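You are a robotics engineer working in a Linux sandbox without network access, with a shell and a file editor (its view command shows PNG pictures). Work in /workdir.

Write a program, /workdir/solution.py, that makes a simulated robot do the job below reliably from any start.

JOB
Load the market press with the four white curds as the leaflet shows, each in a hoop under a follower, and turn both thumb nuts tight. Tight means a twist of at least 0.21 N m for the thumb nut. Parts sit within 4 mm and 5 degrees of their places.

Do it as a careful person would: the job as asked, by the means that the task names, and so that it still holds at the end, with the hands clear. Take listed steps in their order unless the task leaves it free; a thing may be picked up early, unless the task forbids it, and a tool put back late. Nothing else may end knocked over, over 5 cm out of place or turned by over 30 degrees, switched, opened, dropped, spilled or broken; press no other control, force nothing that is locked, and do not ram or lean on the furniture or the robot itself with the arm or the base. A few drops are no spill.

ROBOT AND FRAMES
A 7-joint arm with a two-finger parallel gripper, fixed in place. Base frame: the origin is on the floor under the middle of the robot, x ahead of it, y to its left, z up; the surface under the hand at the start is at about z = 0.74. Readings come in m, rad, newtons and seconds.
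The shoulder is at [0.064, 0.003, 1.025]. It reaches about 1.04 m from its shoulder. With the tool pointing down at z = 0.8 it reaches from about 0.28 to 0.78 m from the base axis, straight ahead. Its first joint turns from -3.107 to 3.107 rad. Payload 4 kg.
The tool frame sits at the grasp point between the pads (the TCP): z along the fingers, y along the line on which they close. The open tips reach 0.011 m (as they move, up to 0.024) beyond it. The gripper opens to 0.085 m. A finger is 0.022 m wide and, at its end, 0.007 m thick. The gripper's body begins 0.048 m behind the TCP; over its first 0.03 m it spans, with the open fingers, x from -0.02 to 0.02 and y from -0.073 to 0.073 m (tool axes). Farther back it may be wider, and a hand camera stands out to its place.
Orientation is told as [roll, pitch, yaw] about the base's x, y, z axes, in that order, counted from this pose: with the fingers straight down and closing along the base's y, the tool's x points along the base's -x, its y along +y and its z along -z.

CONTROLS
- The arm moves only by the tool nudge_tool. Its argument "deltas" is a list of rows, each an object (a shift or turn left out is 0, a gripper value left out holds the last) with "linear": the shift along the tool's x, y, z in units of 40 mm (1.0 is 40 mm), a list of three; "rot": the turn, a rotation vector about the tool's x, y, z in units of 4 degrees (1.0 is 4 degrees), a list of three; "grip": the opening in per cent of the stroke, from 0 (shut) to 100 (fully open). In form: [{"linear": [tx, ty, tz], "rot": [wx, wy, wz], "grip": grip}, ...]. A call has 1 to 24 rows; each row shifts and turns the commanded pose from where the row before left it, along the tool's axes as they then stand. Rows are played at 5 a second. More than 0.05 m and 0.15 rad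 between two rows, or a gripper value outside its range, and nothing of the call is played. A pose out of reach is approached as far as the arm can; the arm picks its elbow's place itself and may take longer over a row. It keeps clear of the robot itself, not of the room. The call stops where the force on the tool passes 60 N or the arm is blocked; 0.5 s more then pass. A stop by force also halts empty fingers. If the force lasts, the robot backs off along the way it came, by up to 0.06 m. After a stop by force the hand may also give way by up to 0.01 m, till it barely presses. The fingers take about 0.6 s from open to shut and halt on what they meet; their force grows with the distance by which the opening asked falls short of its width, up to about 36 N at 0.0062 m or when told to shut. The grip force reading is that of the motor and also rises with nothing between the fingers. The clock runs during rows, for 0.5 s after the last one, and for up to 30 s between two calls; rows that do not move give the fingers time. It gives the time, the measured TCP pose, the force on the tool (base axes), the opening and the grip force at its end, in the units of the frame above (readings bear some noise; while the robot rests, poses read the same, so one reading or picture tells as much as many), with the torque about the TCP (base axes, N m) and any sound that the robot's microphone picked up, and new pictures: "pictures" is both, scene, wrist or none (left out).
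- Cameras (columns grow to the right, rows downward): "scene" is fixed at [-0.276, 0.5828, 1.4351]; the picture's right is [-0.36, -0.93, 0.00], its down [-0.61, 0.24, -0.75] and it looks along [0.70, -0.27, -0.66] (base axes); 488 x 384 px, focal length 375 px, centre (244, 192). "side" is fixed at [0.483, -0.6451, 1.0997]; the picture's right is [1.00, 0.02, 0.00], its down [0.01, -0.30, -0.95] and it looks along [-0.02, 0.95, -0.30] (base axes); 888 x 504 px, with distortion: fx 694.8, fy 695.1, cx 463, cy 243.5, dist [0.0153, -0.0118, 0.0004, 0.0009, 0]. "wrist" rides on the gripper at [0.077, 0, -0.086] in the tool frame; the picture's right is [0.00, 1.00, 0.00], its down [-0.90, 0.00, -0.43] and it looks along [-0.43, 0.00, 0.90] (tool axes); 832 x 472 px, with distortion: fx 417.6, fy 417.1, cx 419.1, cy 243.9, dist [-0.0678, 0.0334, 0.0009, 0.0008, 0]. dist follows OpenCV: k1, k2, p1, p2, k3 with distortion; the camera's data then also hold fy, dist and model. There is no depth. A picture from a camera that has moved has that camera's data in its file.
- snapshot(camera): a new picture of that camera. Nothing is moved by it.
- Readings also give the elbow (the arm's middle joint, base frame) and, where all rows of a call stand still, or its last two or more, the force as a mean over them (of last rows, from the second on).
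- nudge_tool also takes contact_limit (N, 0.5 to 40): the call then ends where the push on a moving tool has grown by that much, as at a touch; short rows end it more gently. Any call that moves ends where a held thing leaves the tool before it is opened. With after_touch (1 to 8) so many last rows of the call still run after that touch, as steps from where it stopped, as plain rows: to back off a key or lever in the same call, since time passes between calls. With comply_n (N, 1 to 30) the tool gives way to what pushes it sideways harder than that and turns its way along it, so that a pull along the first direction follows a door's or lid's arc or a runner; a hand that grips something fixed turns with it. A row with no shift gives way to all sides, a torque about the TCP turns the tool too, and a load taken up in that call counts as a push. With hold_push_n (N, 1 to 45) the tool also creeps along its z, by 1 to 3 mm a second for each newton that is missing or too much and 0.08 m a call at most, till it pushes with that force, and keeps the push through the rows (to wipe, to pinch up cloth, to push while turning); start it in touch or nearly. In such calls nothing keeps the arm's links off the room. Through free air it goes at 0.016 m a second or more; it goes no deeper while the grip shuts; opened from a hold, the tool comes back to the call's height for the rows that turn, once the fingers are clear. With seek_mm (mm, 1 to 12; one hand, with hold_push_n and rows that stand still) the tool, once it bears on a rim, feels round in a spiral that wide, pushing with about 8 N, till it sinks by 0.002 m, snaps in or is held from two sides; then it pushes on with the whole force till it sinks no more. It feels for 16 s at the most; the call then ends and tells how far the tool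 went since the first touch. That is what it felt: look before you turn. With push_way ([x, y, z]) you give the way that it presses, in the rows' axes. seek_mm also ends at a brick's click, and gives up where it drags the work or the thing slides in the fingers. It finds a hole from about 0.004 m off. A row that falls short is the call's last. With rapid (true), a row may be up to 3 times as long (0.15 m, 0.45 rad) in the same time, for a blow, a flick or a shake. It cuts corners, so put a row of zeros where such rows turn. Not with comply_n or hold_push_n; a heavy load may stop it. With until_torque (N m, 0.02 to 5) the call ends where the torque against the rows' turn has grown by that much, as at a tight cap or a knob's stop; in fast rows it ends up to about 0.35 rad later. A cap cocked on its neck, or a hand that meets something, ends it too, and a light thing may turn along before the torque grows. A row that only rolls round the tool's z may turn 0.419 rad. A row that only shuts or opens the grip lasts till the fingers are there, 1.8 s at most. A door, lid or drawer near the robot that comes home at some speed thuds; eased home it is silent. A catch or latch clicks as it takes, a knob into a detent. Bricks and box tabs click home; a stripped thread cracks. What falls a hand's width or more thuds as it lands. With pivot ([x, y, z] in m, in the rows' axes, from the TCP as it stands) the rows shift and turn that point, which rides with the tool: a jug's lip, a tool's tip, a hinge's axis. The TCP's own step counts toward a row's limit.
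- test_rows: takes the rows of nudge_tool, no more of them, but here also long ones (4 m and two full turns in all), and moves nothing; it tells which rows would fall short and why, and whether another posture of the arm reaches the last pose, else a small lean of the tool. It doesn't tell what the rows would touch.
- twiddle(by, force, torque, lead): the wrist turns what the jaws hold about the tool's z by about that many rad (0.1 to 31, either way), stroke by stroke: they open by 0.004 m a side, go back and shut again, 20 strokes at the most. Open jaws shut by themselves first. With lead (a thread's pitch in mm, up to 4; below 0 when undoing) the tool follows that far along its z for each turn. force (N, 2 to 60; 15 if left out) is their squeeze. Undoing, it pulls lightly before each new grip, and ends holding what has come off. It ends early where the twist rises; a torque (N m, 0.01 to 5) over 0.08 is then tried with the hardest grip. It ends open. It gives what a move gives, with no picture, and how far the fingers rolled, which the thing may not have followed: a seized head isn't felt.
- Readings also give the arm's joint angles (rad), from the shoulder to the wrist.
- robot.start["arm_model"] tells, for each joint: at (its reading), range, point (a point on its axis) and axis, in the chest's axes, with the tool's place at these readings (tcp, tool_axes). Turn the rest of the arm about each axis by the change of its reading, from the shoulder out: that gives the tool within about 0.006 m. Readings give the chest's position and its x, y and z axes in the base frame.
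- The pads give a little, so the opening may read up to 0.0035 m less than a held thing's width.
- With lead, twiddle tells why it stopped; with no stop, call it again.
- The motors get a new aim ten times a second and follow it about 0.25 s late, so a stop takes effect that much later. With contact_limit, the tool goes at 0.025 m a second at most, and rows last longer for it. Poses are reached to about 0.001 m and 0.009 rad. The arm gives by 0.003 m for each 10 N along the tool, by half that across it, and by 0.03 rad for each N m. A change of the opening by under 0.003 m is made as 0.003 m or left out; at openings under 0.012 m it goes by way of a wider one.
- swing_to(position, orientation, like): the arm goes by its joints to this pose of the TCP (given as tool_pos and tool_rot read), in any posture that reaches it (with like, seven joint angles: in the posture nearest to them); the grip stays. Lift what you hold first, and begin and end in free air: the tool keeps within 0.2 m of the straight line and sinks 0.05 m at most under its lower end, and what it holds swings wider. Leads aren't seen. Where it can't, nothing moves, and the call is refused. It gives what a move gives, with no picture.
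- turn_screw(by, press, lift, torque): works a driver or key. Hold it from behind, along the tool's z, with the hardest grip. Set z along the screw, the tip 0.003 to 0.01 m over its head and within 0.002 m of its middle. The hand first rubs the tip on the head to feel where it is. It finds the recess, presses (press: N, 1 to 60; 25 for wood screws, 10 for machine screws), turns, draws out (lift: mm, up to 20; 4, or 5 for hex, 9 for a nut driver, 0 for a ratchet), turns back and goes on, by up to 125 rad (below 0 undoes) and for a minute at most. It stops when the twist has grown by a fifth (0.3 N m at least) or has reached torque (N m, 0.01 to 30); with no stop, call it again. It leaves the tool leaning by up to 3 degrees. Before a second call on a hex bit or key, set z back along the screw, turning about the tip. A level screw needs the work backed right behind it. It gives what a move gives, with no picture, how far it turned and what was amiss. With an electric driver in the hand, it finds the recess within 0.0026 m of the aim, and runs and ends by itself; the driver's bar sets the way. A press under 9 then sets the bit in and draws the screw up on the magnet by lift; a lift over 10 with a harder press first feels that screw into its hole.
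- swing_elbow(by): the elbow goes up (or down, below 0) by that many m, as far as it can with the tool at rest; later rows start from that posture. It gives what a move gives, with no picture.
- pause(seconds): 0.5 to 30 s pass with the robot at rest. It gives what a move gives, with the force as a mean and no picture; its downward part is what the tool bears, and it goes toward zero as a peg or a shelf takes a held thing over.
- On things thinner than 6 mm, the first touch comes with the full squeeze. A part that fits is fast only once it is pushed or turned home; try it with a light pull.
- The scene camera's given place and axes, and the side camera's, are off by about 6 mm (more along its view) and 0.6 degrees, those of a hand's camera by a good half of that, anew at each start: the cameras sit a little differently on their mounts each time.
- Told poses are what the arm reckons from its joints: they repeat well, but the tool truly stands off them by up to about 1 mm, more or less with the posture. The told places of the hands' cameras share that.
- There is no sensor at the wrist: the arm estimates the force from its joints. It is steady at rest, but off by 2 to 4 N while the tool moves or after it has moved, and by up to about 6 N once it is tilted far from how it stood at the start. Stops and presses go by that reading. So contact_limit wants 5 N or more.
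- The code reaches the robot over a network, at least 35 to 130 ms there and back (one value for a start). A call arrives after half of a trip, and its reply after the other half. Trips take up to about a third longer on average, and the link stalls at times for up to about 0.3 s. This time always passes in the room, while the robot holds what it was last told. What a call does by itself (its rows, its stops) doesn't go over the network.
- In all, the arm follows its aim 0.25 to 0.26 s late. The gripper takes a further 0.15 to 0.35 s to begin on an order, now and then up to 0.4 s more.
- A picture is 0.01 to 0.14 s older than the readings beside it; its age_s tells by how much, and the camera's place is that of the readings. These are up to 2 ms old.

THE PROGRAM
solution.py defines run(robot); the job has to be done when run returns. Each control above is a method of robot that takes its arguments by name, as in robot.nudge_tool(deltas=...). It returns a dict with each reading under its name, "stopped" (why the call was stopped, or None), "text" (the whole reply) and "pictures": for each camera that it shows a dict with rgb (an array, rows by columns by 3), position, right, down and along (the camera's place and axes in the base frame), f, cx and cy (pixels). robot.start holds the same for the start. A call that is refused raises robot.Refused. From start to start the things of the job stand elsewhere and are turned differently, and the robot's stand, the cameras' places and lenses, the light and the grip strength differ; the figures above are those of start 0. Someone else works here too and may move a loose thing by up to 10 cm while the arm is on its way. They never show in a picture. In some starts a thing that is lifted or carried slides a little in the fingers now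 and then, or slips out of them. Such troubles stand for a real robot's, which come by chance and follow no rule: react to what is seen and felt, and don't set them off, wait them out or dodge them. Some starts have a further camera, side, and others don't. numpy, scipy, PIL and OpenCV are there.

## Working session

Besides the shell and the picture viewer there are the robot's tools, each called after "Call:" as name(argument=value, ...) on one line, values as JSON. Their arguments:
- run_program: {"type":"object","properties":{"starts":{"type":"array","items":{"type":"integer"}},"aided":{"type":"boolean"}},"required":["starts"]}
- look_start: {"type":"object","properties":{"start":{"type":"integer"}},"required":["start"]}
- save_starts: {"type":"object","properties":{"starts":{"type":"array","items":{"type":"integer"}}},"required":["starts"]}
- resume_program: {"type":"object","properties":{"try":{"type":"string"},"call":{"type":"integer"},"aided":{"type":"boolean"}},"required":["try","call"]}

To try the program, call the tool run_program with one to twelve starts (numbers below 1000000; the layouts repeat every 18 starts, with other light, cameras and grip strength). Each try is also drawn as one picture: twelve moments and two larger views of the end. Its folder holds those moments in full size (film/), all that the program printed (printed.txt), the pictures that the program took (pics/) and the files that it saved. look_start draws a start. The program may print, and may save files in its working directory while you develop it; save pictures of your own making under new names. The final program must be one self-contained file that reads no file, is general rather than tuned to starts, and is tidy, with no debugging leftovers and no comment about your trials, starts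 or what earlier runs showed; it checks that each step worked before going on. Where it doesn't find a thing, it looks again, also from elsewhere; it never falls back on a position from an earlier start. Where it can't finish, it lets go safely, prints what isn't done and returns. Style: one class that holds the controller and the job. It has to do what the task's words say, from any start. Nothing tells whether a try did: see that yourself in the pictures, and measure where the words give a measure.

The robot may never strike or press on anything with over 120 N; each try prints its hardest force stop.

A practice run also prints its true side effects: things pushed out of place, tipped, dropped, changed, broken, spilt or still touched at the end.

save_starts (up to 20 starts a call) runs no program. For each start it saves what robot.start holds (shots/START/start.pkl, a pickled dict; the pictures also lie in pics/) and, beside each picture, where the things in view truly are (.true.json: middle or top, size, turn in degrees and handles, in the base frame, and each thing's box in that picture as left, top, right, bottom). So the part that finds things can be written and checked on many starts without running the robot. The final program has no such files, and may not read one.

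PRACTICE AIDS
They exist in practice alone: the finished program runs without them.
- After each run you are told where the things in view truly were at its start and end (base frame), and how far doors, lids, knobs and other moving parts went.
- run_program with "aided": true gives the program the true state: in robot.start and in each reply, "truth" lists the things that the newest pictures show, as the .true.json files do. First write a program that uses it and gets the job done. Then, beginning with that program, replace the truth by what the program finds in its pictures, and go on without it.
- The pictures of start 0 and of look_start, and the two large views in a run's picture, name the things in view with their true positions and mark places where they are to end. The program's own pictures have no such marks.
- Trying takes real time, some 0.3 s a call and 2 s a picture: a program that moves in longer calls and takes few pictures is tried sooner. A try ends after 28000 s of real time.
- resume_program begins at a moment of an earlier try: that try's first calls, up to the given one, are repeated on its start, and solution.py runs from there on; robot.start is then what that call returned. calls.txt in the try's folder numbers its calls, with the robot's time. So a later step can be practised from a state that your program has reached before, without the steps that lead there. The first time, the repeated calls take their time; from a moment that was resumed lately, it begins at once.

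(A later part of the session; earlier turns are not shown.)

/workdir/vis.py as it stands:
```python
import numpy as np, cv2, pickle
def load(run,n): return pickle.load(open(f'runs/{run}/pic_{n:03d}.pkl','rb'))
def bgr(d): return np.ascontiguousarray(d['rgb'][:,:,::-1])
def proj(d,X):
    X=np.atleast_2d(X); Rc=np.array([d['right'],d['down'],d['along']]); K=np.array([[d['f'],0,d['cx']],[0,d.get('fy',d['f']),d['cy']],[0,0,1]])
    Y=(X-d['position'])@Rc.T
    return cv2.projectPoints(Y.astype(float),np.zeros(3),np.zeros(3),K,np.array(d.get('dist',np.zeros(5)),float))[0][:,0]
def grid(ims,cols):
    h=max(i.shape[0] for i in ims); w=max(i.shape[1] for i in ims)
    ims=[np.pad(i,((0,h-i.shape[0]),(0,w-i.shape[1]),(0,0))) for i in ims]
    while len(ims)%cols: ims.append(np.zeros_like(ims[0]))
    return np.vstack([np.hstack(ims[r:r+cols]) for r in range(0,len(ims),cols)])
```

```bash
cd /workdir; cat src/40_fit* src/50_plan*
```

```text
# ---------------------------------------------------------------- finding things

def contour(view, shape, pose):
    """Points on the thing's outline and inner edges, their pixels, and the edges' normals in the picture."""
    points, normals = [], []
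    for piece in shape.pieces:
        local = (carry(pose, piece) - view.pose[0]) @ view.pose[1]
        flat = local[:, :2] / np.maximum(local[:, 2:], 0.01)
        order = cv2.convexHull(flat.astype(np.float32), returnPoints=False)[:, 0]
        order = np.r_[order, order[0]]
        sides = np.diff(flat[order], axis=0)
        run = np.r_[0, np.cumsum(np.linalg.norm(sides, axis=1))]
        spots = np.linspace(0, run[-1], (60 if shape.is_round else 110) + 1)[:-1]
        side = np.searchsorted(run, spots, side="right") - 1
        share = ((spots - run[side]) / (run[side + 1] - run[side]))[:, None]
        points.append(carry(pose, piece[order[side]] * (1 - share) + piece[order[side + 1]] * share))
        normals.append(unit(sides[side][:, ::-1] * (1, -1)))
    outline_count = sum(map(len, points))
    inner, darker, face = carry(pose, shape.marks[:, 0]), *(shape.marks[:, k] @ pose[1].T for k in (1, 2))
    eye = unit(view.pose[0] - inner)
    seen = ((eye * face).sum(axis=1) > 0.08) & (eye @ pose[1][:, 2] * np.sign(shape.marks[:, 0, 2]) > 0.1)
    inner, darker = inner[seen], darker[seen]
    here = project(view, inner)
    along = project(view, inner + 1e-4 * np.cross(darker, pose[1][:, 2])) - here
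    across = unit(along[:, ::-1] * (1, -1))
    down = project(view, inner + 1e-4 * (darker - pose[1][:, 2] * (shape.marks[seen, 2, 2:] ** 2 < 0.5)
                                         * np.sign(shape.marks[seen, 0, 2:]))) - here
    points.append(inner)
    normals.append(across * np.sign((across * down).sum(axis=1))[:, None])
    points, normals = np.concatenate(points), np.concatenate(normals)
    marked = np.arange(len(points)) >= outline_count
    in_shade = (points[:, 2] < pose[0][2] + 0.008) & (shape is CURD)
    return Record(points=points, pixels=project(view, points), normals=normals, marked=marked,
                  coloured=~marked & ~in_shade)


def edge_profiles(view, shape, lines, reach):
    """Across each contour point: how strong an edge is at each pixel offset, by contrast and by colour."""
    offsets = np.arange(-reach - 2, reach + 3)
    pixels = lines.pixels[:, None] + lines.normals[:, None] * offsets[:, None]
    image = np.sqrt(sample(view.smooth, pixels) + 10)
    drop = (image[:, 1:-3] - image[:, 3:-1]) / np.sqrt(view.table[1] / 160)
    shaded = lines.marked[:, None] & (shape.name != "curd")
    contrast = np.where(shaded, np.maximum(drop.mean(axis=2), 0), np.sqrt((drop ** 2).mean(axis=2)))
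    tint = sample(colour_map(view, shape.colour), pixels) if shape.colour else np.zeros(pixels.shape[:2])
    step = np.maximum(tint[:, :-4] - tint[:, 4:], 0) * lines.coloured[:, None]
    free = (sample(view.free, pixels) > 0.99) & (sample(view.cover, pixels) < lines.points[:, 2:] + 0.003)
    free = free[:, :-4] & free[:, 4:]
    return contrast * free, step * free, free[:, reach]


def edge_offsets(view, shape, lines, reach):
    """For each contour point, how far off the best edge lies (pixels) and how much it counts."""
    contrast, step, free = edge_profiles(view, shape, lines, reach)
    offsets = np.arange(-reach, reach + 1)
    strength = contrast / (contrast + 1.0)
    if reach > 3 and shape.colour:
        strength = np.where(lines.coloured[:, None], 0.3 * strength + step, 0.7 * strength)
    best = np.argmax(strength * np.exp(-0.5 * (offsets / (1.0 * reach)) ** 2), axis=1)
    rows = np.arange(len(best))
    for _ in range(2):
        best = np.clip(best, 1, 2 * reach - 1)
        best = best + np.argmax([strength[rows, best + k] for k in (-1, 0, 1)], axis=0) - 1
    inside = (best > 0) & (best < 2 * reach)
    best = np.clip(best, 1, 2 * reach - 1)
    before, peak, after = ((contrast if reach <= 3 else strength)[rows, best + k] for k in (-1, 0, 1))
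    fraction = np.clip(0.5 * (after - before) / np.maximum(2 * peak - before - after, 1e-6), -0.5, 0.5)
    return offsets[best] + fraction, strength[rows, best] ** 2 * inside * free


def fit(views, shape, start, slack, reaches, axes=np.eye(3)):
    """The pose near start whose contour lies on the pictures' edges.

    slack tells how far the pose may be off: three shifts along the axes and three turns about them.
    Each round looks as many pixels to both sides as its entry in reaches.
    """
    pose, scaled = start, np.kron(np.eye(2), axes) / slack
    stiffness = scaled @ scaled.T
    for reach in reaches:
        slopes, misses, weights = [], [], []
        for view in views:
            lines = contour(view, shape, pose)
            miss, weight = edge_offsets(view, shape, lines, reach)
            moved = project(view, lines.points[:, None] + 1e-4 * np.eye(3)) - lines.pixels[:, None]
            slope = np.einsum("nij,nj->ni", moved, lines.normals) / 1e-4
            slopes.append(np.c_[slope, np.cross(lines.points - pose[0], slope)])
            misses.append(miss)
            weights.append(weight)
        slope, miss, weight = map(np.concatenate, (slopes, misses, weights))
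        back = np.r_[start[0] - pose[0], spin_of(start[1] @ pose[1].T)]
        change, width = np.zeros(6), max(0.6, 0.3 * reach - 0.3)
        for scale in (2.5, 1.5, 1.0, 1.0):
            trust = weight / (1 + ((miss - slope @ change) / (scale * width)) ** 2) ** 2 / (2 * width) ** 2
            change = np.linalg.solve((slope.T * trust) @ slope + stiffness, (slope.T * trust) @ miss + stiffness @ back)
        pose = pose[0] + change[:3], spin(change[3:]) @ pose[1]
    return pose


def support(views, shape, pose):
    """The share of the thing's visible contour that the pictures bear out, from 0 to 1."""
    good, count = 0.0, 0
    for view in views:
        lines = contour(view, shape, pose)
        contrast, step, free = edge_profiles(view, shape, lines, 3)
        near = contrast[:, 2:5].max(axis=1)
        sharp = np.clip(near / 0.7, 0, 1) * (near >= 0.9 * contrast.max(axis=1))
        if shape.colour:
            sharp = np.where(lines.coloured, 0.5 * sharp + 0.5 * np.clip(1.6 * step[:, 2:5].max(axis=1), 0, 1), sharp)
        good, count = good + sharp[free].sum(), count + free.sum()
    return good / max(count, 40)


def visible_share(view, shape, pose):
    pixels = project(view, carry(pose, shape.skin[::3]))
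    return sample(view.free, pixels[None]).mean()


def footprint(shape, angle, cell):
    """A filter that answers to the thing as it shows from above, turned by this angle."""
    size = int((shape.half[0] + 0.03) / cell)
    u, v = np.meshgrid(*[np.arange(-size, size + 1) * cell] * 2)
    x, y = u * np.cos(angle) + v * np.sin(angle), v * np.cos(angle) - u * np.sin(angle)
    radius = np.hypot(x, y) / shape.half[0]
    beyond = np.maximum(np.abs(x) - shape.half[0], np.abs(y) - shape.half[1])
    if shape.is_round:
        inner = np.abs(radius - 0.92) < 0.09 if shape is HOOP else np.abs(radius - 0.6) < 0.25
        outer = np.abs(radius - 1.4) < 0.15
    elif shape is LEAFLET:
        inner = (np.abs(x) < 0.205) & (np.abs(y - 0.012) < 0.008)
        outer = (np.abs(x) < 0.205) & (np.abs(y + 0.012) < 0.008) | (np.abs(np.abs(x) - 0.228) < 0.012) & (np.abs(y) < 0.012)
    else:
        inner, outer = np.abs(beyond + 0.009) < 0.006, np.abs(beyond - 0.011) < 0.006
    return (inner / inner.sum() - outer / outer.sum()).astype(np.float32)


def level_grid(middle, radius, cell, height):
    steps = np.arange(-radius, radius, cell)
    return np.stack([*np.meshgrid(middle[0] + steps, middle[1] + steps), np.full((len(steps),) * 2, height)], axis=-1)


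def colour_plan(views, colour, grid):
    """How much each point of a level grid shows this colour; steep looks count most."""
    total, weight = np.zeros(grid.shape[:2], np.float32), np.zeros(grid.shape[:2], np.float32)
    for view in views:
        pixels = project(view, grid)
        steep = sample(view.free, pixels) * unit(view.pose[0] - grid)[..., 2].astype(np.float32) ** 8
        total += steep * sample(colour_map(view, colour), pixels)
        weight += steep
    return total / (weight + 0.003)


def colour_hints(views, shape, colour, height, middle, radius, count):
    """The likeliest places and yaws of a thing whose colour shows at this height."""
    cell = 0.002 if shape.is_round else 0.003 if shape is BAR else 0.005
    grid = level_grid(middle, radius + shape.half[0] + 0.02, cell, height)
    plan = colour_plan(views, colour, grid)
    angles = [0.0] if shape.is_round else np.arange(0, 2 * np.pi if shape is LEAFLET else np.pi, np.pi / 36)
    answers = np.array([cv2.filter2D(plan, -1, footprint(shape, angle, cell)) for angle in angles])
    best, found = answers.max(axis=0), []
    best[np.linalg.norm(grid[..., :2] - middle[:2], axis=-1) > radius] = 0
    while len(found) < count and best.max() > 0.35:
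        row, column = np.unravel_index(np.argmax(best), best.shape)
        found.append((grid[row, column], angles[np.argmax(answers[:, row, column])]))
        cv2.circle(best, (int(column), int(row)), int(max(0.025, shape.half[1]) / cell), 0, -1)
    return found


def plank_hints(views, middle, radius):
    """Places and yaws of pairs of dark holes in light wood that are as far apart as the rods."""
    grid = level_grid(middle, radius + ROD + 0.02, 0.002, BOARD + 0.012)
    collar, found = cv2.circle(np.zeros((11, 11), np.uint8), (5, 5), 5, 1), []
    for view in views:
        light = np.log(sample(view.smooth[..., 0], project(view, grid)) + 4)
        around = cv2.erode(light, collar)
        depth = (around - light) * (around > np.log(0.6 * view.table[0]))
        holes = grid[(depth > 0.4) & (depth == cv2.dilate(depth, np.ones((9, 9), np.uint8)))]
        for a, b in itertools.combinations(holes, 2):
            place, misfit = (a + b) / 2, abs(np.linalg.norm(a - b) - 2 * ROD)
            between = sample(view.smooth[..., 0], project(view, np.linspace(a, b, 21)[None, 2:-2]))
            if misfit < 0.02 and np.linalg.norm((place - middle)[:2]) < radius and between.min() > 0.45 * view.table[0]:
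                found.append((misfit, place, np.arctan2(b[1] - a[1], b[0] - a[0])))
    return [hint[1:] for hint in sorted(found, key=lambda hint: hint[0])[:12]]


def resting_poses(shape, place, yaw):
    """Ways in which a thing may rest near this place: upright, leaning on an edge, or on its side."""
    def rest(floor, lean, turn=np.eye(3)):
        rot = spin(lean) @ spin(yaw * UP) @ turn
        return np.r_[place[:2], floor - carry((0, rot), shape.skin)[:, 2].min()], rot

    poses = [rest(BOARD, 0 * UP), rest(TABLE, 0 * UP)]
    if not shape.is_round:
        across = spin(yaw * UP)[:, 1]
        poses += [rest(TABLE, side * 0.3 * np.cross(across, UP)) for side in (-1, 1)]
        poses += [rest(TABLE, side * 0.1 * across) for side in (-1, 1)]
        return poses + [rest(BOARD - 0.005, 0 * UP, spin([np.pi / 2, 0, 0]))] * (shape is BAR)
    poses += [rest(TABLE, 0.4 * axis) for axis in ring(1, 0, 6)]
    poses += [rest(TABLE, 0.85 * axis) for axis in ring(1, 0, 8)] * (shape is NUT)
    return poses + [rest(BOARD - 0.005, np.pi / 2 * axis) for axis in ring(1, 0, 12)[:6]]


def best_views(views, shape, pose, count=3):
    """The views that show the thing whole, from near and from above."""
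    def worth(view):
        way = view.pose[0] - pose[0]
        return visible_share(view, shape, pose) ** 2 * way[2] ** 2 / np.linalg.norm(way) ** 3

    return [view for view in sorted(views, key=worth, reverse=True)[:count] if visible_share(view, shape, pose) > 0.4]


def refine(views, shape, pose, reaches=(5, 3, 3), flat=False):
    """The thing fitted near this pose. One that stands flat has less freedom, and so needs less support."""
    slack = (0.01, 0.01, 0.0004, 0.003, 0.003, 0.2) if flat else (0.01, 0.01, 0.005, 0.3, 0.3, 0.2)
    pose = fit(views, shape, pose, slack, reaches)
    lowest = carry(pose, shape.skin)[:, 2].min()
    afloat = max(abs(lowest - (TABLE + BOARD) / 2) - 0.008, 0)
    return Record(shape=shape, pose=pose, score=support(views, shape, pose) + 0.04 * flat - min(10 * afloat, 0.1))


def identify(views, shape, place, yaw, guess=None):
    """The thing near this place, in the pose that the views bear out best."""
    starts, wide = resting_poses(shape, place, yaw), (10, 7, 5, 3)
    views = best_views(views, shape, starts[0])
    if not views:
        return Record(shape=shape, pose=starts[0], score=0.0)
    flat = [refine(views, shape, start, (14,) + wide + (3,), flat=True) for start in starts[:2]]
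    tries = [refine(views, shape, guess or starts[0], wide)]
    if max(thing.score for thing in flat + tries) < 0.9:
        tries += [refine(views, shape, start, wide) for start in starts[1:]]
    tries = [refine(views, shape, thing.pose) for thing in sorted(tries, key=lambda thing: -thing.score)[:3]]
    return max(flat + tries, key=lambda thing: thing.score)


def overlap(a, b):
    """Whether two findings claim the same room."""
    inside = np.abs(carry(compose(invert(a.pose), b.pose), 0.6 * b.shape.skin)) < 0.8 * a.shape.half
    return np.linalg.norm(a.pose[0] - b.pose[0]) < 0.022 or inside.all(axis=1).mean() > 0.15


def scan(views, middle, radius):
    """All loose parts within radius of middle."""
    found = []
    for shape, height, count in ((PLANK, None, 2), (BAR, 0.768, 1), (HOOP, 0.8, 4), (CURD, 0.782, 4),
                                 (FOLLOWER, 0.776, 4), (NUT, 0.763, 2)):
        if shape is PLANK:
            hints = plank_hints(views, middle, radius)
        else:
            hints = colour_hints(views, shape, shape.colour, height, middle, radius, count + 3)
        for place, yaw in hints:
            if not any(np.linalg.norm((thing.pose[0] - place)[:2]) < 0.018 and thing.score > 0.8 for thing in found):
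                found.append(identify(views, shape, place, yaw))
    things = []
    for thing in sorted(found, key=lambda thing: -thing.score):
        if thing.score > 0.55 and not any(overlap(other, thing) for other in things):
            things.append(thing)
    return things


# ---------------------------------------------------------------- choosing poses for the hand

def skins(things):
    return np.concatenate([carry(thing.pose, thing.shape.skin) for thing in things])


def near(points, place, radius):
    return points[np.linalg.norm(points[:, :2] - place[:2], axis=1) < radius]


def distance(pose, boxes, points):
    """How near the points come to the boxes, which ride with the pose."""
    local = (points - pose[0]) @ pose[1]
    local = local[((local > boxes.min(axis=(0, 1)) - 0.05) & (local < boxes.max(axis=(0, 1)) + 0.05)).all(axis=1)]
    outside = np.maximum(np.maximum(boxes[:, :1] - local, local - boxes[:, 1:]), 0)
    return np.sqrt((outside ** 2).sum(axis=2).min(initial=0.05 ** 2))


def hand_corners(tool, gap):
    return carry(tool, np.concatenate([corners(box) for box in hand_boxes(gap)]))


def floor_map(views, middle):
    """A function that tells the height of the table or the board under points near middle."""
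    cell, radius = 0.003, 0.2
    board = colour_plan(views, "board", level_grid(middle, radius, cell, BOARD)) > 0.5
    board = cv2.dilate(cv2.morphologyEx(board.astype(np.uint8), cv2.MORPH_OPEN, np.ones((3, 3))), np.ones((3, 3)))

    def height(points):
        column, row = np.clip(np.round((points[:, :2] - middle[:2] + radius) / cell).astype(int), 0, len(board) - 1).T
        return np.where(board[row, column], BOARD, TABLE)

    return height


def turns(shape):
    """The turns about its upright axis that leave a part as it is."""
    return [(np.zeros(3), spin(yaw * UP)) for yaw in np.arange(0, 2 * np.pi, np.pi / (18 if shape.is_round else 1))]


def holds(shape):
    """Ways to hold an upright part: what each costs, the tool's pose in the part's frame, and its roll."""
    found = []
    for pitch, roll, (far, offset), (shallow, depth) in itertools.product(
            np.radians([0, 8, -8, 16, -16, 25, -25, 35, -35, 45, -45]), np.radians([0, 6, -6, 12, -12]),
            enumerate(shape.offsets), enumerate(shape.depths)):
        rot = TOOL_DOWN @ spin([0, pitch, 0])
        pad = np.array([offset, 0, shape.half[2] - depth + 0.008])
        tool = pad - rot[:, 2] * (fingertip(2 * shape.half[1]) - 0.008), rot
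        found.append((2 * abs(pitch) + 8 * abs(roll) + 0.6 * far + 0.5 * shallow, tool, roll))
    return sorted(found, key=lambda hold: hold[0])


def awkwardness(arm, tools):
    """What it costs the arm to pass through these tool poses; infinite if it cannot."""
    least = min(leeway(arm, tool) for tool in tools)
    return 3 * max(0.2 - least, 0) + 0.08 * abs(to_polar(arm, tools[0])[3]) if least > 0 else np.inf


def raised(arm, tool, height):
    """The pose lifted to at least this height, and drawn in or out as far as the arm needs."""
    polar = to_polar(arm, tool)
    polar[2] = max(polar[2], height)
    for _ in range(30):
        if leeway(arm, from_polar(arm, polar)) > min(0.05, leeway(arm, tool) - 0.001):
            break
        polar[1] += 0.01 * np.sign(0.45 - polar[1])
        polar[4:] *= 0.98
    return from_polar(arm, polar)


def free_spots(views, shape, points, start):
    """Upright poses of a part on bare table and clear of the points, those nearest to start first."""
    cell = 0.01
    grid = level_grid(np.array([0.35, 0.05]), 0.7, cell, TABLE)
    bare = (colour_plan(views, "wood", grid) > 0.6).astype(np.uint8)
    column, row = np.clip(np.round((points[:, :2] - grid[0, 0, :2]) / cell).astype(int), 0, len(bare) - 1).T
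    bare[row, column] = 0
    spots = grid[cv2.distanceTransform(bare, cv2.DIST_L2, 5) * cell > shape.half[0] + 0.025]
    spots = spots[np.abs(np.linalg.norm(spots[:, :2], axis=1) - 0.58) < 0.14]
    spots = spots[np.argsort(np.linalg.norm(spots - start, axis=1))[:600:15]] - shape.skin[:, 2].min() * UP
    return [(spot, spin(np.arctan2(spot[1], spot[0]) * UP)) for spot in spots]


def plan_release(arm, shape, hold, seat, mouth, points):
    """The best tool pose in which to let go of a part that is to sit at seat, or None.

    The part comes straight down from above the height mouth, which is None on the bare table.
    If it goes into a hoop, it is let go just so high that the fingers stay clear of the rim.
    """
    best, boxes, points = None, hand_boxes(2 * shape.half[1] + 0.012), near(points, seat[0], 0.35)
    lowest = hand_corners(compose(seat, hold), 2 * shape.half[1] - 0.004)[:, 2].min()
    drop, depth = 0.0007, mouth - seat[0][2] + shape.half[2] if mouth else 0.02
    if mouth and shape in (CURD, FOLLOWER):
        drop = max(drop, mouth + 0.003 - lowest)
    if drop > max(depth - 0.006, 0.001) or lowest < TABLE + 0.0005:
        return None
    if mouth and shape is NUT and tilt_of(hold[1] @ TOOL_DOWN) > 0.1:
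        return None
    for turn in turns(shape):
        tool = shifted(compose(compose(seat, turn), hold), drop * UP)
        cost = awkwardness(arm, [tool, shifted(tool, (depth + 0.025) * UP)])
        if cost < (best.cost if best else np.inf):
            way = [shifted(tool, rise * UP) for rise in np.arange(0, SAFE_HEIGHT - tool[0][2], 0.02)]
            fingers, body = (min(distance(pose, part, points) for pose in way) for part in (boxes[:6], boxes[6:]))
            cost += 60 * max(0.005 - fingers, 0) + 60 * max(0.018 - body, 0)
            if fingers > 0.001 and body > 0.003 and cost < (best.cost if best else np.inf):
                best = Record(cost=cost, drop=drop, tool=tool, room=body)
    return best


def plan_grasp(arm, thing, points, floor, onward):
    """The best way to pick a thing up, or None. onward tells what a hold costs at the other end."""
    shape, best, points = thing.shape, None, near(points, thing.pose[0], 0.3)
    width = 2 * shape.half[1]
    sides = [thing.pose] + [compose(thing.pose, (np.zeros(3), spin([np.pi, 0, 0])))] * (shape is not PLANK)
    frames = [compose(side, turn) for side in sides if side[1][2, 2] > -0.3 for turn in turns(shape)]
    for base, hold, roll in holds(shape):
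        if best and base > best.cost:
            break
        options = []
        for frame in frames:
            tool = compose(compose(frame, hold), (np.zeros(3), spin([roll, 0, 0])))
            start = shifted(tool, -0.06 * tool[1][:, 2])
            if tool[1][2, 2] > -0.55:
                continue
            cost = base + 0.6 * abs(tool[1][2, 1]) + awkwardness(arm, [tool, start, shifted(tool, 0.05 * UP)])
            if cost < (best.cost if best else np.inf):
                options += grasp_options(cost, tool, start, frame, width, points, floor)
        extra = onward(hold) if options else np.inf
        for option in options:
            if option.cost + extra < (best.cost if best else np.inf):
                best = Record(**{**vars(option), "cost": option.cost + extra, "hold": hold})
    return best


def grasp_options(cost, tool, start, frame, width, points, floor):
    """The openings with which the hand fits round a thing in this pose."""
    tips = np.concatenate([hand_corners(tool, gap) for gap in (width, width + 0.015)])
    if (tips[:, 2] - floor(tips)).min() < 0.0015:
        return []
    options = []
    for spare, penalty in ((0.024, 0.0), (0.015, 0.2), (0.009, 0.6)):
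        boxes = hand_boxes(width + spare)
        boxes[:, 0, 2] -= 0.06
        room = distance(tool, boxes, points)
        if room > 0.001:
            options.append(Record(cost=cost + penalty + 60 * max(0.012 - room, 0), tool=tool, start=start,
                                  frame=frame, opening=width + spare, room=room))
        if room > 0.012:
            break
    return options
```

```bash
cd /workdir; cat src/60_job*
```

```text
# ---------------------------------------------------------------- the job

class MarketPress:
    """Moves the arm, keeps track of the things on the table, and builds the press step by step.

    A step that goes wrong raises RuntimeError; the hand then gets clear and the step is tried anew.
    """

    def __init__(self, robot):
        self.robot, self.arm = robot, measure_arm(robot.start)
        self.camera = Record(correction=(np.zeros(3), np.eye(3)), table=np.ones(3), margin=41)
        self.steps, self.built, self.loose = leaflet_steps(), [], []
        self.stand = self.leaflet = self.held = None
        self.taken = False
        self.note(robot.start)
        self.aim = self.pose

    # ------------------------------------------------------------ moving and looking

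    def note(self, reply):
        self.reply, self.gap = reply, reply["finger_gap"]
        self.pose = np.array(reply["tool_pos"]), Rotation.from_euler("xyz", reply["tool_rot"]).as_matrix() @ TOOL_DOWN

    def follow(self, poses, **options):
        """Goes through the poses and tells whether the last one was reached."""
        for first in range(0, len(poses), 24):
            rows = []
            for pose in poses[first:first + 24]:
                shift, turn = compose(invert(self.aim), pose)
                rows.append({"linear": (shift / 0.04).tolist(), "rot": (np.degrees(spin_of(turn)) / 4).tolist()})
                self.aim = pose
            self.note(self.robot.nudge_tool(deltas=rows, **options))
            astray = (np.linalg.norm(self.pose[0] - self.aim[0]) > 0.008
                      or np.linalg.norm(spin_of(self.pose[1] @ self.aim[1].T)) > 0.05)
            if self.reply["stopped"] or astray:
                self.say("halt", self.reply["stopped"], self.change(self.pose, self.aim), self.reply["ft_force"], self.gap)  #D
                self.aim = self.pose
                if self.held and "left the tool" in (self.reply["stopped"] or ""):
                    raise RuntimeError(f"the {self.held.shape.name} slipped in the fingers")
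                return False
        return True

    def move(self, poses):
        if not self.follow(poses):
            raise RuntimeError(f"the arm did not get through ({self.reply['stopped'] or 'out of reach'})")

    def feel(self, goal, step=0.005, limit=8):
        """Goes straight to the goal, slowly, and stops at a touch; tells whether the way was free."""
        return self.follow(straight(self.aim, goal, step), contact_limit=limit)

    def grip(self, opening):
        self.note(self.robot.nudge_tool(deltas=[{"grip": float(np.clip(100 * opening / STROKE, 0, 100))}, {}, {}]))
        self.say("grip", round(opening, 4), self.gap, self.reply["grasp_force"])  #D

    def swing(self, goal):
        """Goes to the goal by the joints, which also brings the elbow up."""
        self.note(self.robot.swing_to(position=goal[0].tolist(), like=posture(self.arm, goal).tolist(),
                                      orientation=Rotation.from_matrix(goal[1] @ TOOL_DOWN).as_euler("xyz").tolist()))
        self.aim = self.pose

    def travel(self, goal):
        """Goes up, over everything, and down to the goal."""
        points = skins([thing for thing in (self.stand, self.leaflet) if thing]) if self.stand else np.zeros((0, 3))
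        for height in SAFE_HEIGHT + np.array([0, 0.03, 0.06, 0.1]):
            start, end = raised(self.arm, self.aim, height), raised(self.arm, goal, height)
            cruise = arc(self.arm, start, end)
            if min(self.room(tool, points) for tool in cruise) > 0.02:
                break
        self.move(straight(self.aim, start) + cruise + straight(end, goal))

    def room(self, tool, points):
        """How near the hand and what it holds come to the points."""
        room = distance(tool, hand_boxes(self.gap), points)
        if self.held:
            half = self.held.shape.half
            room = min(room, distance(compose(tool, self.held.grip), np.array([[-half, half]]), points))
        return room

    def snap(self):
        self.note(self.robot.pause(seconds=0.5))
        return self.robot.snapshot(camera="wrist")["pictures"]["wrist"]

    def look(self):
        """A view from where the hand is; later moves count from the pose that it tells."""
        view = make_view(self.snap(), self.gap, self.camera)
        self.aim = view.tool
        return view

    def gaze(self, target, side, yaw=0.0, height=SAFE_HEIGHT):
        """A pose from which the camera sees the target clear of the fingers, so far to one side of the picture."""
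        heading, radius = to_polar(self.arm, (target, TOOL_DOWN))[:2]
        for lean in np.arange(0, 0.8, 0.1):
            rot = from_polar(self.arm, [heading, radius, 0, yaw, 0, lean * np.sign(0.45 - radius)])[1]
            sight, eye = rot @ (-0.33, side, 1), rot @ CAMERA_PLACE
            pose = target - eye + sight * (height + eye[2] - target[2]) / sight[2], rot
            if leeway(self.arm, pose) > 0.1:
                break
        return raised(self.arm, pose, height)

    def look_from(self, pose):
        self.travel(pose)
        return self.look()

    # ------------------------------------------------------------ finding things

    def overview_poses(self):
        headings = [-0.6, 0.05, 0.7, 1.35][::1 if to_polar(self.arm, self.aim)[0] < 0.4 else -1]
        return [from_polar(self.arm, [heading, 0.48, 1.17, 0, 0, -0.3]) for heading in headings]

    def survey(self):
        """Looks over the whole table and round the stand, and learns from it how the camera sits."""
        self.move(straight(self.aim, shifted(self.aim, (1.1 - self.aim[0][2]) * UP)))
        poses = self.overview_poses()
        self.swing(poses[0])
        shots = []
        for pose in poses:
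            self.travel(pose)
            shots.append((self.snap(), self.gap))
        self.camera.table = table_colour([make_view(*shot, self.camera) for shot in shots])
        place, yaw = self.only_hint([make_view(*shot, self.camera) for shot in shots], STAND)
        for turn in (-1.9, -0.6, 0.6, 1.9):
            self.travel(self.gaze(place + 0.08 * UP, 0, turn, 1.1))
            shots.append((self.snap(), self.gap))
        self.camera.correction = camera_correction([make_view(*shot, self.camera) for shot in shots])
        self.camera.margin = 7
        self.overview = [make_view(*shot, self.camera) for shot in shots]
        self.stand = Record(shape=STAND, pose=(place, spin(yaw * UP)))
        self.check_stand(self.overview[4:], (14, 14, 10, 8, 5, 3, 3))
        place, yaw = self.only_hint(self.overview, LEAFLET)
        self.leaflet = Record(shape=LEAFLET, pose=(place, spin(yaw * UP)))
        self.update(self.overview, self.stand.pose[0], 0.7)

    def only_hint(self, views, shape):
        hints = colour_hints(views, shape, "white", TABLE + 0.007, np.array([0.45, 0.1]), 0.6, 1)
        if not hints:
            raise RuntimeError(f"the {shape.name} was not found")
        return np.r_[hints[0][0][:2], TABLE], hints[0][1]

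    def check_stand(self, views, reaches=(8, 5, 3, 3)):
        """Measures the stand anew by its rods and its tray."""
        views = [covered(view, self.built + self.in_hand(view)) for view in views]
        pose = fit(views, STAND, self.stand.pose, (0.01, 0.01, 0.0005, 0.0005, 0.0005, 0.1), reaches)
        score = support(views, STAND, pose)
        self.say("stand", self.change(pose, self.stand.pose), round(score, 2))  #D
        if score < 0.5:
            raise RuntimeError("the stand is not where it was")
        self.stand.pose = pose

    def in_hand(self, view):
        return [Record(shape=self.held.shape, pose=compose(view.tool, self.held.grip))] if self.held else []

    def update(self, views, middle, radius):
        """Replaces what is known of the loose parts within radius of middle by what the views show."""
        found = [thing for thing in scan(views, middle, radius)
                 if not any(overlap(part, thing) for part in self.built)]
        for thing in found:
            thing.failures = sum(other.failures for other in self.loose if apart(other.pose, thing.pose)[0] < 0.01)
        self.loose = found + [thing for thing in self.loose if np.linalg.norm((thing.pose[0] - middle)[:2]) > radius - 0.01
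                              and not any(overlap(other, thing) for other in found)]
        self.show(found)  #D

    def obstacles(self, besides=None):
        return skins([thing for thing in self.loose + self.built + [self.stand, self.leaflet] if thing is not besides])

    def look_round(self):
        """Looks over the whole table anew."""
        self.update([self.look_from(pose) for pose in self.overview_poses()], self.stand.pose[0], 0.7)

    def look_at(self, target):
        """Two views of the target from above."""
        poses = sorted((self.gaze(target, side) for side in (-0.33, 0.33)),
                       key=lambda pose: np.linalg.norm(pose[0] - self.aim[0]))
        self.travel(poses[0])
        if abs(self.reply["joint angles"][2]) > 0.25:
            self.swing(poses[0])
        return [self.look(), self.look_from(poses[1])]

    def find(self, step):
        """The loose part that is easiest to use for this step as it lies now, and two views that show it."""
        def effort(thing):
            grasp = self.grasp_for(step, thing, self.overview)
            return (grasp.cost if grasp else 20) + 60 * max(0.7 - thing.score, 0) + 2 * thing.failures

        for _ in range(5):
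            known = [thing for thing in self.loose if thing.shape is step.shape]
            if not known:
                self.look_round()
                continue
            guess = (min(known, key=effort) if known[1:] else known[0]).pose[0]
            views = self.look_at(guess)
            self.update(views, guess, 0.15)
            for thing in self.loose:
                if thing.shape is step.shape and np.linalg.norm(thing.pose[0] - guess) < 0.03:
                    return thing, views
        raise RuntimeError(f"no {step.shape.name} was found")

    # ------------------------------------------------------------ picking up

    def seat(self, step):
        """Where the step's part belongs, going by the part or the rods that guide it."""
        pose = compose(self.stand.pose, (step.place, np.eye(3)))
        if step.guide is None:
            return pose
        guide, aside = self.built[step.guide].pose, step.place - self.steps[step.guide].place
        along = guide[1][:, 0] * np.sign(guide[1][:, 0] @ pose[1][:, 0])
        return np.r_[(guide[0] + aside[0] * along)[:2], pose[0][2]], pose[1]

    def release_for(self, step, hold, besides=None):
        return plan_release(self.arm, step.shape, hold, self.seat(step), TABLE + step.mouth, self.obstacles(besides))

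    def grasp_for(self, step, thing, views):
        """The best grasp, counting what it costs to put the part in place with it, or else to take it anew."""
        costs = {}

        def onward(hold):
            if id(hold) not in costs:
                release = self.release_for(step, hold, thing)
                costs[id(hold)] = release.cost if release else 4.0
            return costs[id(hold)]

        return plan_grasp(self.arm, thing, self.obstacles(thing), floor_map(views, thing.pose[0]), onward)

    def approach(self, step, thing, views):
        """Brings the open hand close to the thing and looks at it from there; gives the grasp."""
        shape, far = thing.shape, views
        for number in range(3):
            grasp = self.grasp_for(step, thing, far)
            if grasp is None:
                raise RuntimeError(f"the hand does not get at the {shape.name}")
            self.say("grasp", shape.name, round(grasp.cost, 2), round(grasp.room, 4), grasp.opening, to_polar(self.arm, grasp.tool), grasp.hold[0], spin_of(TOOL_DOWN @ grasp.hold[1]))  #D
            self.travel(grasp.start)
            self.grip(grasp.opening)
            views = [self.look()] + views
            seen = identify(views, shape, thing.pose[0], np.arctan2(*thing.pose[1][1::-1, 0]), thing.pose)
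            pose, planned = twin(shape, seen.pose, thing.pose[1]), thing.pose
            self.say("close", self.change(pose, thing.pose), round(seen.score, 2), round(support(views[:1], shape, pose), 2))  #D
            if support(views[:1], shape, pose) < 0.45 or apart(pose, planned)[0] > 0.012:
                raise RuntimeError(f"the {shape.name} is not where it was")
            thing.pose = pose
            if apart(pose, planned)[1] < 0.07:
                grasp.tool, grasp.start = (compose(pose, compose(invert(planned), tool)) for tool in (grasp.tool, grasp.start))
                return grasp
        raise RuntimeError(f"the {shape.name} could not be made out")

    def pick(self, step):
        """Finds the step's part, takes it and lifts it."""
        shape = step.shape
        thing, views = self.find(step)
        thing.failures += 1
        grasp = self.approach(step, thing, views)
        self.move(straight(self.aim, grasp.start))
        if not self.feel(grasp.tool):
            raise RuntimeError(f"the hand met something on its way to the {shape.name}")
        planned = compose(grasp.tool, invert(grasp.hold))
        view = self.look()
        pose = fit([view], shape, planned, (0.003, 0.003, 0.001, 0.02, 0.02, 0.02), (20, 12, 8, 5, 3, 3))
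        self.say("between", self.change(pose, planned), round(support([view], shape, pose), 2))  #D
        if support([view], shape, pose) < 0.4 or apart(pose, planned)[0] > 0.004:
            raise RuntimeError(f"the {shape.name} is not between the fingers")
        self.grip(2 * shape.half[1] - shape.squeeze)
        if not self.gripping(shape):
            self.grip(grasp.opening)
            raise RuntimeError(f"the fingers did not shut on the {shape.name}")
        self.loose = [other for other in self.loose if other is not thing]
        self.held, self.taken = Record(shape=shape, grip=invert(grasp.hold)), True
        self.move(straight(self.aim, shifted(self.aim, 0.05 * UP), 0.01))
        self.check_grip(self.look())

    def gripping(self, shape):
        """Whether the opening is that of fingers which hold such a part."""
        return -(0.008 if shape is CURD else 0.0024) < self.gap - 2 * shape.half[1] < 0.003

    def check_grip(self, view):
        """Measures how the part sits in the hand."""
        shape, best = self.held.shape, None
        model, last = as_held(shape, self.gap), compose(view.tool, self.held.grip)
        slack = (0.01, 0.002, 0.01, 0.1 if shape is CURD else 0.02, 0.3, 0.02)
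        for ahead, down, pitch in ((0, 0, 0), (0, 0.007, 0), (0, -0.007, 0), (0.008, 0.004, 0), (-0.008, 0.004, 0),
                                   (0, 0.003, 0.25), (0, 0.003, -0.25)):
            start = last[0] + view.tool[1] @ (ahead, 0, down), spin(pitch * view.tool[1][:, 1]) @ last[1]
            for reaches in ((5, 3, 3), (30, 30, 20, 12, 8, 5, 3, 3)):
                pose = fit([view], model, start, slack, reaches, view.tool[1])
                score = support([view], model, pose)
                if best is None or score > best[0] + 0.03:
                    best = score, compose(invert(view.tool), pose)
            if best[0] > 0.72:
                break
        self.say("in hand", self.change(best[1], self.held.grip), round(best[0], 2), best[1][0] * 1000, self.gap)  #D
        if not self.gripping(shape) or shape is CURD and best[0] < 0.5:
            self.held = None
            raise RuntimeError(f"the {shape.name} slipped out of the fingers")
        self.held.grip = best[1]

    # ------------------------------------------------------------ putting in place

    def check_guide(self, step, views):
        """Measures anew what the step's part has to find."""
        if step.guide is None:
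            return self.check_stand(views)
        guide = self.built[step.guide]
        others = [thing for thing in self.built + [self.stand] if thing is not guide]
        views = [covered(view, others + self.in_hand(view)) for view in views]
        pose = fit(views, guide.shape, guide.pose, (0.005, 0.005, 0.0005, 0.005, 0.005, 0.05), (8, 5, 3, 3))
        score = support(views, guide.shape, pose)
        self.say("guide", self.change(pose, guide.pose), round(score, 2))  #D
        if score < 0.35:
            raise RuntimeError(f"the {guide.shape.name} in the press is not where it was")
        guide.pose = pose

    def line_up(self, step, release):
        """Brings the part just over its seat; gives the tool's pose for letting go."""
        shape = step.shape
        self.say("release", round(release.cost, 2), round(release.room, 4), round(release.drop, 4), to_polar(self.arm, release.tool))  #D
        over = shifted(release.tool, (SAFE_HEIGHT - release.tool[0][2]) * UP)
        if step.guide is None:
            ahead = 0.0 if shape is NUT else 0.04
            spots = [compose(over, (np.array([ahead, side, -0.02]), np.eye(3))) for side in (-0.12, 0.12)]
        else:
            spots = [over]
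        views = [self.look_from(raised(self.arm, spot, SAFE_HEIGHT)) for spot in spots]
        for rise in (0.02, 0.008, 0.008, 0.008, 0.008):
            self.check_grip(views[-1])
            self.check_guide(step, views)
            tool = self.tool_for(step, release)
            bottom = self.seat(step)[0][2] + release.drop - shape.half[2] - HUB * (shape is NUT)
            hover = shifted(tool, (TABLE + step.mouth + rise - bottom) * UP)
            self.say("error", self.change(hover, self.aim))  #D
            if apart(hover, self.aim)[0] < 0.002 and apart(hover, self.aim)[1] < 0.03:
                self.move(straight(self.aim, hover))
                return tool
            over = raised(self.arm, hover, self.aim[0][2])
            self.move(straight(self.aim, over) + straight(over, hover, 0.03))
            views.append(self.look())
        raise RuntimeError(f"the {shape.name} could not be lined up")

    def tool_for(self, step, release):
        """The tool pose, next to the planned one, that has the part as it is now held upright over its seat."""
        seat = twin(step.shape, self.seat(step), release.tool[1] @ self.held.grip[1])
        return compose(shifted(seat, release.drop * UP), invert(self.held.grip))

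    def let_go(self):
        """Opens the fingers a little and draws the hand up."""
        width, self.held = 2 * self.held.shape.half[1], None
        self.grip(width + 0.012)
        self.move(straight(self.aim, shifted(self.aim, 0.04 * UP), 0.01))

    def put(self, step):
        """Lowers the held part onto its seat and lets go of it."""
        shape = step.shape
        release = self.release_for(step, invert(self.held.grip))
        if release is None:
            self.set_aside()
            raise RuntimeError(f"the {shape.name} had to be set down for a new hold")
        tool = self.line_up(step, release)
        free = self.feel(tool)
        self.say("lowered", free, self.change(self.pose, tool), self.reply["ft_force"])  #D
        view = self.look()
        self.check_grip(view)
        above = (compose(view.tool, self.held.grip)[0] - self.seat(step)[0])[2] - release.drop
        self.say("above", round(above * 1000, 1))  #D
        if above > 0.0035:
            raise RuntimeError(f"the {shape.name} caught on its way down")
        self.let_go()
        if not self.accept(step, [self.look(), self.look_from(raised(self.arm, self.aim, SAFE_HEIGHT))]):
            raise RuntimeError(f"the {shape.name} does not sit in its place")

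    def accept(self, step, views):
        """Counts the step as done if the views show its part in its place."""
        seat, inside = self.seat(step), step.shape is CURD
        model = CURD_TOP if inside else step.shape
        others = [thing for thing in self.built + [self.stand] if not (inside and thing is self.built[step.guide])]
        views = [covered(view, others) for view in views]
        pose = fit(views, model, seat, (0.005, 0.005, 0.003, 0.1, 0.1, 0.05), (8, 5, 3, 3))
        score, (shift, turn) = support(views, model, pose), apart(twin(model, pose, seat[1]), seat)
        self.say("placed", self.change(pose, seat), round(score, 2))  #D
        if score < 0.45 or shift > 0.004 or turn > 0.085:
            return False
        self.built.append(Record(shape=step.shape, pose=(np.r_[pose[0][:2], seat[0][2]], seat[1])))
        self.taken = False
        return True

    def set_aside(self):
        """Stands the held part upright on a free spot of the table."""
        shape, points = self.held.shape, self.obstacles()
        for seat in free_spots(self.overview, shape, points, self.aim[0]):
            release = plan_release(self.arm, shape, invert(self.held.grip), seat, None, points)
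            if release and release.cost < 0.5:
                self.travel(shifted(release.tool, 0.04 * UP))
                self.feel(release.tool)
                self.let_go()
                self.loose.append(Record(shape=shape, pose=seat, score=1.0, failures=0))
                self.taken = False
                return
        raise RuntimeError(f"there is no room to set the {shape.name} down")

    # ------------------------------------------------------------ the whole job

    def get_clear(self):
        """Takes the hand up from where a step broke off, with the part if it still has it."""
        if self.held:
            self.check_grip(self.look())
        elif self.aim[0][2] < SAFE_HEIGHT - 0.03:
            self.move(straight(self.aim, shifted(self.aim, -0.05 * self.aim[1][:, 2]), 0.015))
        self.move(straight(self.aim, raised(self.arm, self.aim, SAFE_HEIGHT), 0.02))

    def build(self, step):
        """Gets one part into its place, whatever happens on the way."""
        for attempt in range(8):
            try:
                if attempt:
                    self.get_clear()
                if self.taken and not self.held:
                    if self.accept(step, self.look_at(self.seat(step)[0])):
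                        return
                    self.look_round()
                    self.taken = False
                if not self.held:
                    self.pick(step)
                return self.put(step)
            except RuntimeError as mishap:
                print(f"Trying again: {mishap}.")
                self.say("MISHAP", mishap)  #D
        raise RuntimeError(f"the {step.shape.name} could not be put in its place")

    def run(self):
        self.survey()
        self.resume()

    def resume(self):
        for step in self.steps[len(self.built):-2]:
            self.mark()  #D
            self.build(step)
        self.mark()  #D


def run(robot):
    MarketPress(robot).run()
```

```bash
cd /workdir; cat dev.py e_nut.py lg.py crop.py tv.py; nproc; free -g
```

```text
# ================================================================ dev layer
import pickle, time, traceback, base64, os
np.set_printoptions(suppress=True, linewidth=200, precision=3)
SHAPES = {s.name: s for s in (PLANK, BAR, HOOP, CURD, FOLLOWER, NUT, STAND, LEAFLET)}
class Spy:
    def __init__(self, robot): self._r = robot; self.calls = 0; self.start = robot.start; self.Refused = robot.Refused; self.truth = robot.start.get('truth')
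    def __getattr__(self, name):
        f = getattr(self._r, name)
        def call(**k):
            r = f(**k); self.calls += 1
            if r.get('truth'): self.truth = r['truth']
            return r
        return call
def pack(t): return None if t is None else {**vars(t), 'shape': t.shape.name}
def unpack(d): return None if d is None else Record(**{**d, 'shape': SHAPES[d['shape']]})
class Dev(MarketPress):
    def __init__(self, robot):
        self.log = open('log.txt', 'w'); self.n = 0; self.t0 = time.time(); self.tag = ''
        super().__init__(Spy(robot))
    def say(self, *a): print('[%d %.0fs]' % (self.robot.calls, self.reply['time_s']), *a, file=self.log, flush=True)
    def change(self, a, b): return '%s %s' % (np.round((a[0] - b[0]) * 1000, 1), np.round(np.degrees(spin_of(a[1] @ b[1].T)), 1))
    def show(self, things):
        self.say('seen', '; '.join('%s %s t%.0f %.2f' % (t.shape.name, np.round(t.pose[0] * 1000).astype(int), np.degrees(tilt_of(t.pose[1])), t.score) for t in things))
    def state(self):
        return dict(camera=vars(self.camera), built=[pack(t) for t in self.built], loose=[pack(t) for t in self.loose], stand=pack(self.stand), leaflet=pack(self.leaflet), held=pack(self.held), aim=self.aim, calls=self.robot.calls)
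    def restore(self, d):
        self.camera = Record(**d['camera']); self.built = [unpack(t) for t in d['built']]; self.loose = [unpack(t) for t in d['loose']]
        self.stand, self.leaflet, self.held, self.aim = unpack(d['stand']), unpack(d['leaflet']), unpack(d['held']), d['aim']
        self.robot.calls = d['calls']
        self.overview = [make_view({**p, 'rgb': cv2.imdecode(p['png'], 1)}, p['gap'], self.camera) for p in d.get('overview', [])]
    def mark(self):
        self.say('==== step', len(self.built), 'real %.0f' % (time.time() - self.t0))
        pickle.dump(self.state(), open('state_%d.pkl' % self.robot.calls, 'wb'))
    def snap(self):
        pic = super().snap(); d = dict(pic)
        d['png'] = cv2.imencode('.png', np.asarray(d.pop('rgb'), np.uint8))[1]
        d.update(gap=self.gap, state=self.state(), truth=self.robot.truth, who=[f.name for f in traceback.extract_stack()[-6:-1]])
        pickle.dump(d, open('pic_%03d.pkl' % self.n, 'wb')); self.say('pic', self.n); self.n += 1
        return pic
def run(robot):
    job = Dev(robot)
    try:
        if STATE: job.restore(pickle.loads(base64.b64decode(STATE)))
        EXPERIMENT(job)
    except Exception:
        job.say(traceback.format_exc()); print(traceback.format_exc().splitlines()[-1])
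    job.say('end real %.0f' % (time.time() - job.t0))
def EXPERIMENT(job):
    job.resume() if STATE else job.run()
def EXPERIMENT(job):
    r=job.robot; step=job.steps[15]
    job.pick(step); job.mark()
    release=job.release_for(step,invert(job.held.grip)); tool=job.line_up(step,release); job.mark()
    free=job.feel(shifted(tool,-0.008*UP),0.001,6); job.say('touch',free,job.change(job.pose,tool),job.reply['ft_force'],job.reply['text'][:150])
    job.check_grip(job.look()); job.say('z',job.change(job.aim,tool),job.reply['ft_force']); job.mark()
    job.held=None
    for by in (3.14,6.28,6.28):
        job.note(r.twiddle(by=by,lead=1.25,torque=0.3)); job.say('TW',job.reply['text'][:420].replace('\n',' | '),job.change(job.pose,tool))
        v=job.look()
        p=fit([v],NUT,compose(v.tool,(np.array([0,0,0.018]),v.tool[1].T)),(0.003,0.003,0.01,0.1,0.1,0.01),(30,30,20,12,8,5,3,3))
        job.say('nut',p[0]*1000,np.degrees(tilt_of(p[1])),support([v],NUT,p),v.tool[0]*1000,job.seat(step)[0]*1000)
"""lg.py RUNPREFIX : summary of logs"""
import sys,glob,re,numpy as np,collections
for d in sorted(glob.glob(f'runs/{sys.argv[1]}*')):
    L=open(d+'/log.txt').read().splitlines(); step=0; n=0; out=[]
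    for l in L:
        if '==== step' in l: step=int(l.split()[4])
        m=re.search(r'\] pic (\d+)',l)
        if m: n=int(m.group(1))
        if 'MISHAP' in l or 'Error' in l: out.append(f'   s{step} p{n} '+l[:150].replace('MISHAP ',''))
    print(d[5:],'steps',step,L[-1][:40]); print('\n'.join(out[:int(sys.argv[2]) if sys.argv[2:] else 6])) if out else None
"""crop.py [cN] [sSIZE] [ov] RUN n:x,y,w ..."""
from tv import *
ims=[]; cols=4; size=380; ov=False
for a in sys.argv[1:]:
    if a=='ov': ov=True; continue
    if a[0]=='c': cols=int(a[1:]); continue
    if a[0]=='s': size=int(a[1:]); continue
    if '_' in a: run=a; continue
    n,*r=a.split(':'); x,y,w=map(int,r[0].split(',')) if r else (420,280,140)
    v=pic(run,int(n)); items=[]
    if ov:
        nx=pic(run,int(n)+1)
        if v.held: h=nx.held or v.held; items.append((as_held(h.shape,v.gap),compose(v.tool,h.grip)))
        items+=[(t.shape,t.pose) for t in nx.built[-3:]]
    k=size/2/w; im=draw(v,items,k); x,y,w=int(x*k),int(y*k),size//2
    im=np.pad(im,((w,w),(w,w),(0,0)))[y:y+2*w,x:x+2*w].copy(); cv2.putText(im,n,(5,20),0,0.7,(0,255,255),2); ims.append(im)
cv2.imwrite('v/a.png',grid(ims,cols))
import glob,pickle,os,sys,time
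exec(''.join(open(f).read() for f in sorted(glob.glob('src/[0-5]*.py'))))
from vis import grid
np.set_printoptions(suppress=True,linewidth=200,precision=2)
c_,s_=np.cos(0.44509),np.sin(0.44509)
MOUNT=(np.array([0.0768,0,-0.0862]),np.array([[0,-c_,-s_],[1,0,0],[0,-s_,c_]]))
def views_of(run,cal=8):
    V=[]
    for f in sorted(glob.glob(f'runs/{run}/pic_*.pkl')):
        V.append(pickle.load(open(f,'rb')))
    cam=Record(mount=MOUNT,correction=(np.zeros(3),np.eye(3)),table=None,margin=41); D=V; V=[make_view(d,d['gap'],cam) for d in D[:cal]]
    cf=f'runs/{run}/cal.pkl'
    if not os.path.exists(cf): pickle.dump(camera_correction(V[:cal]),open(cf,'wb'))
    fix=pickle.load(open(cf,'rb')); tab=table_colour(V[:cal])
    cam=Record(mount=MOUNT,correction=fix,table=tab,margin=7); V=[make_view(d,d['gap'],cam) for d in D]
    for v,d in zip(V,D): v.tag=d['tag']
    return V
def mapimg(v):
    im=v.rgb[:,:,::-1]*0.25
    for k,c in dict(white=(255,255,255),red=(0,0,255),green=(0,255,0),brass=(0,255,255),board=(120,60,0)).items(): im=im+colour_map(v,k)[...,None]*np.array(c)*0.75
    im[v.free==0]=(90,0,90)
    return np.clip(im,0,255).astype(np.uint8)

def draw(v,items,scale=1,crop=None):
    im=cv2.resize(v.rgb[:,:,::-1],None,fx=scale,fy=scale,interpolation=cv2.INTER_CUBIC)
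    for shape,pose in items:
        c=contour(v,shape,pose)
        for u,k in zip(c.pixels,c.marked):
            cv2.circle(im,tuple(np.round(((u+0.5)*scale-0.5)*16).astype(int).tolist()),12,(255,0,255) if k else (0,255,0),-1,cv2.LINE_AA,4)
    if crop is not None:
        u=(project(v,items[0][1][0])*scale).astype(int); im=np.pad(im,((crop,crop),(crop,crop),(0,0))); u=np.clip(u,0,[832*scale,472*scale]).astype(int); im=im[u[1]:u[1]+2*crop,u[0]:u[0]+2*crop]
    return np.ascontiguousarray(im)

SHAPES = {s.name: s for s in (PLANK, BAR, HOOP, CURD, FOLLOWER, NUT, STAND, LEAFLET)}
def unpack(d): return None if d is None else Record(**{**d, 'shape': SHAPES[d['shape']]})
def pic(run,n,cam=None):
    d=pickle.load(open(f'runs/{run}/pic_{n:03d}.pkl','rb')); d['rgb']=cv2.imdecode(d['png'],1); st=d['state']
    v=make_view(d,d['gap'],cam or Record(**st['camera'])); v.who=d['who']; v.truth=d['truth']; v.gap=d['gap']
    v.built=[unpack(t) for t in st['built']]; v.loose=[unpack(t) for t in st['loose']]; v.stand=unpack(st['stand']); v.held=unpack(st['held']); v.leaflet=unpack(st['leaflet']); v.camera=Record(**st['camera'])
    return v
2
               total        used        free      shared  buff/cache   available
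Mem:               3           0           3           0           0           3
Swap:              0           0           0
```

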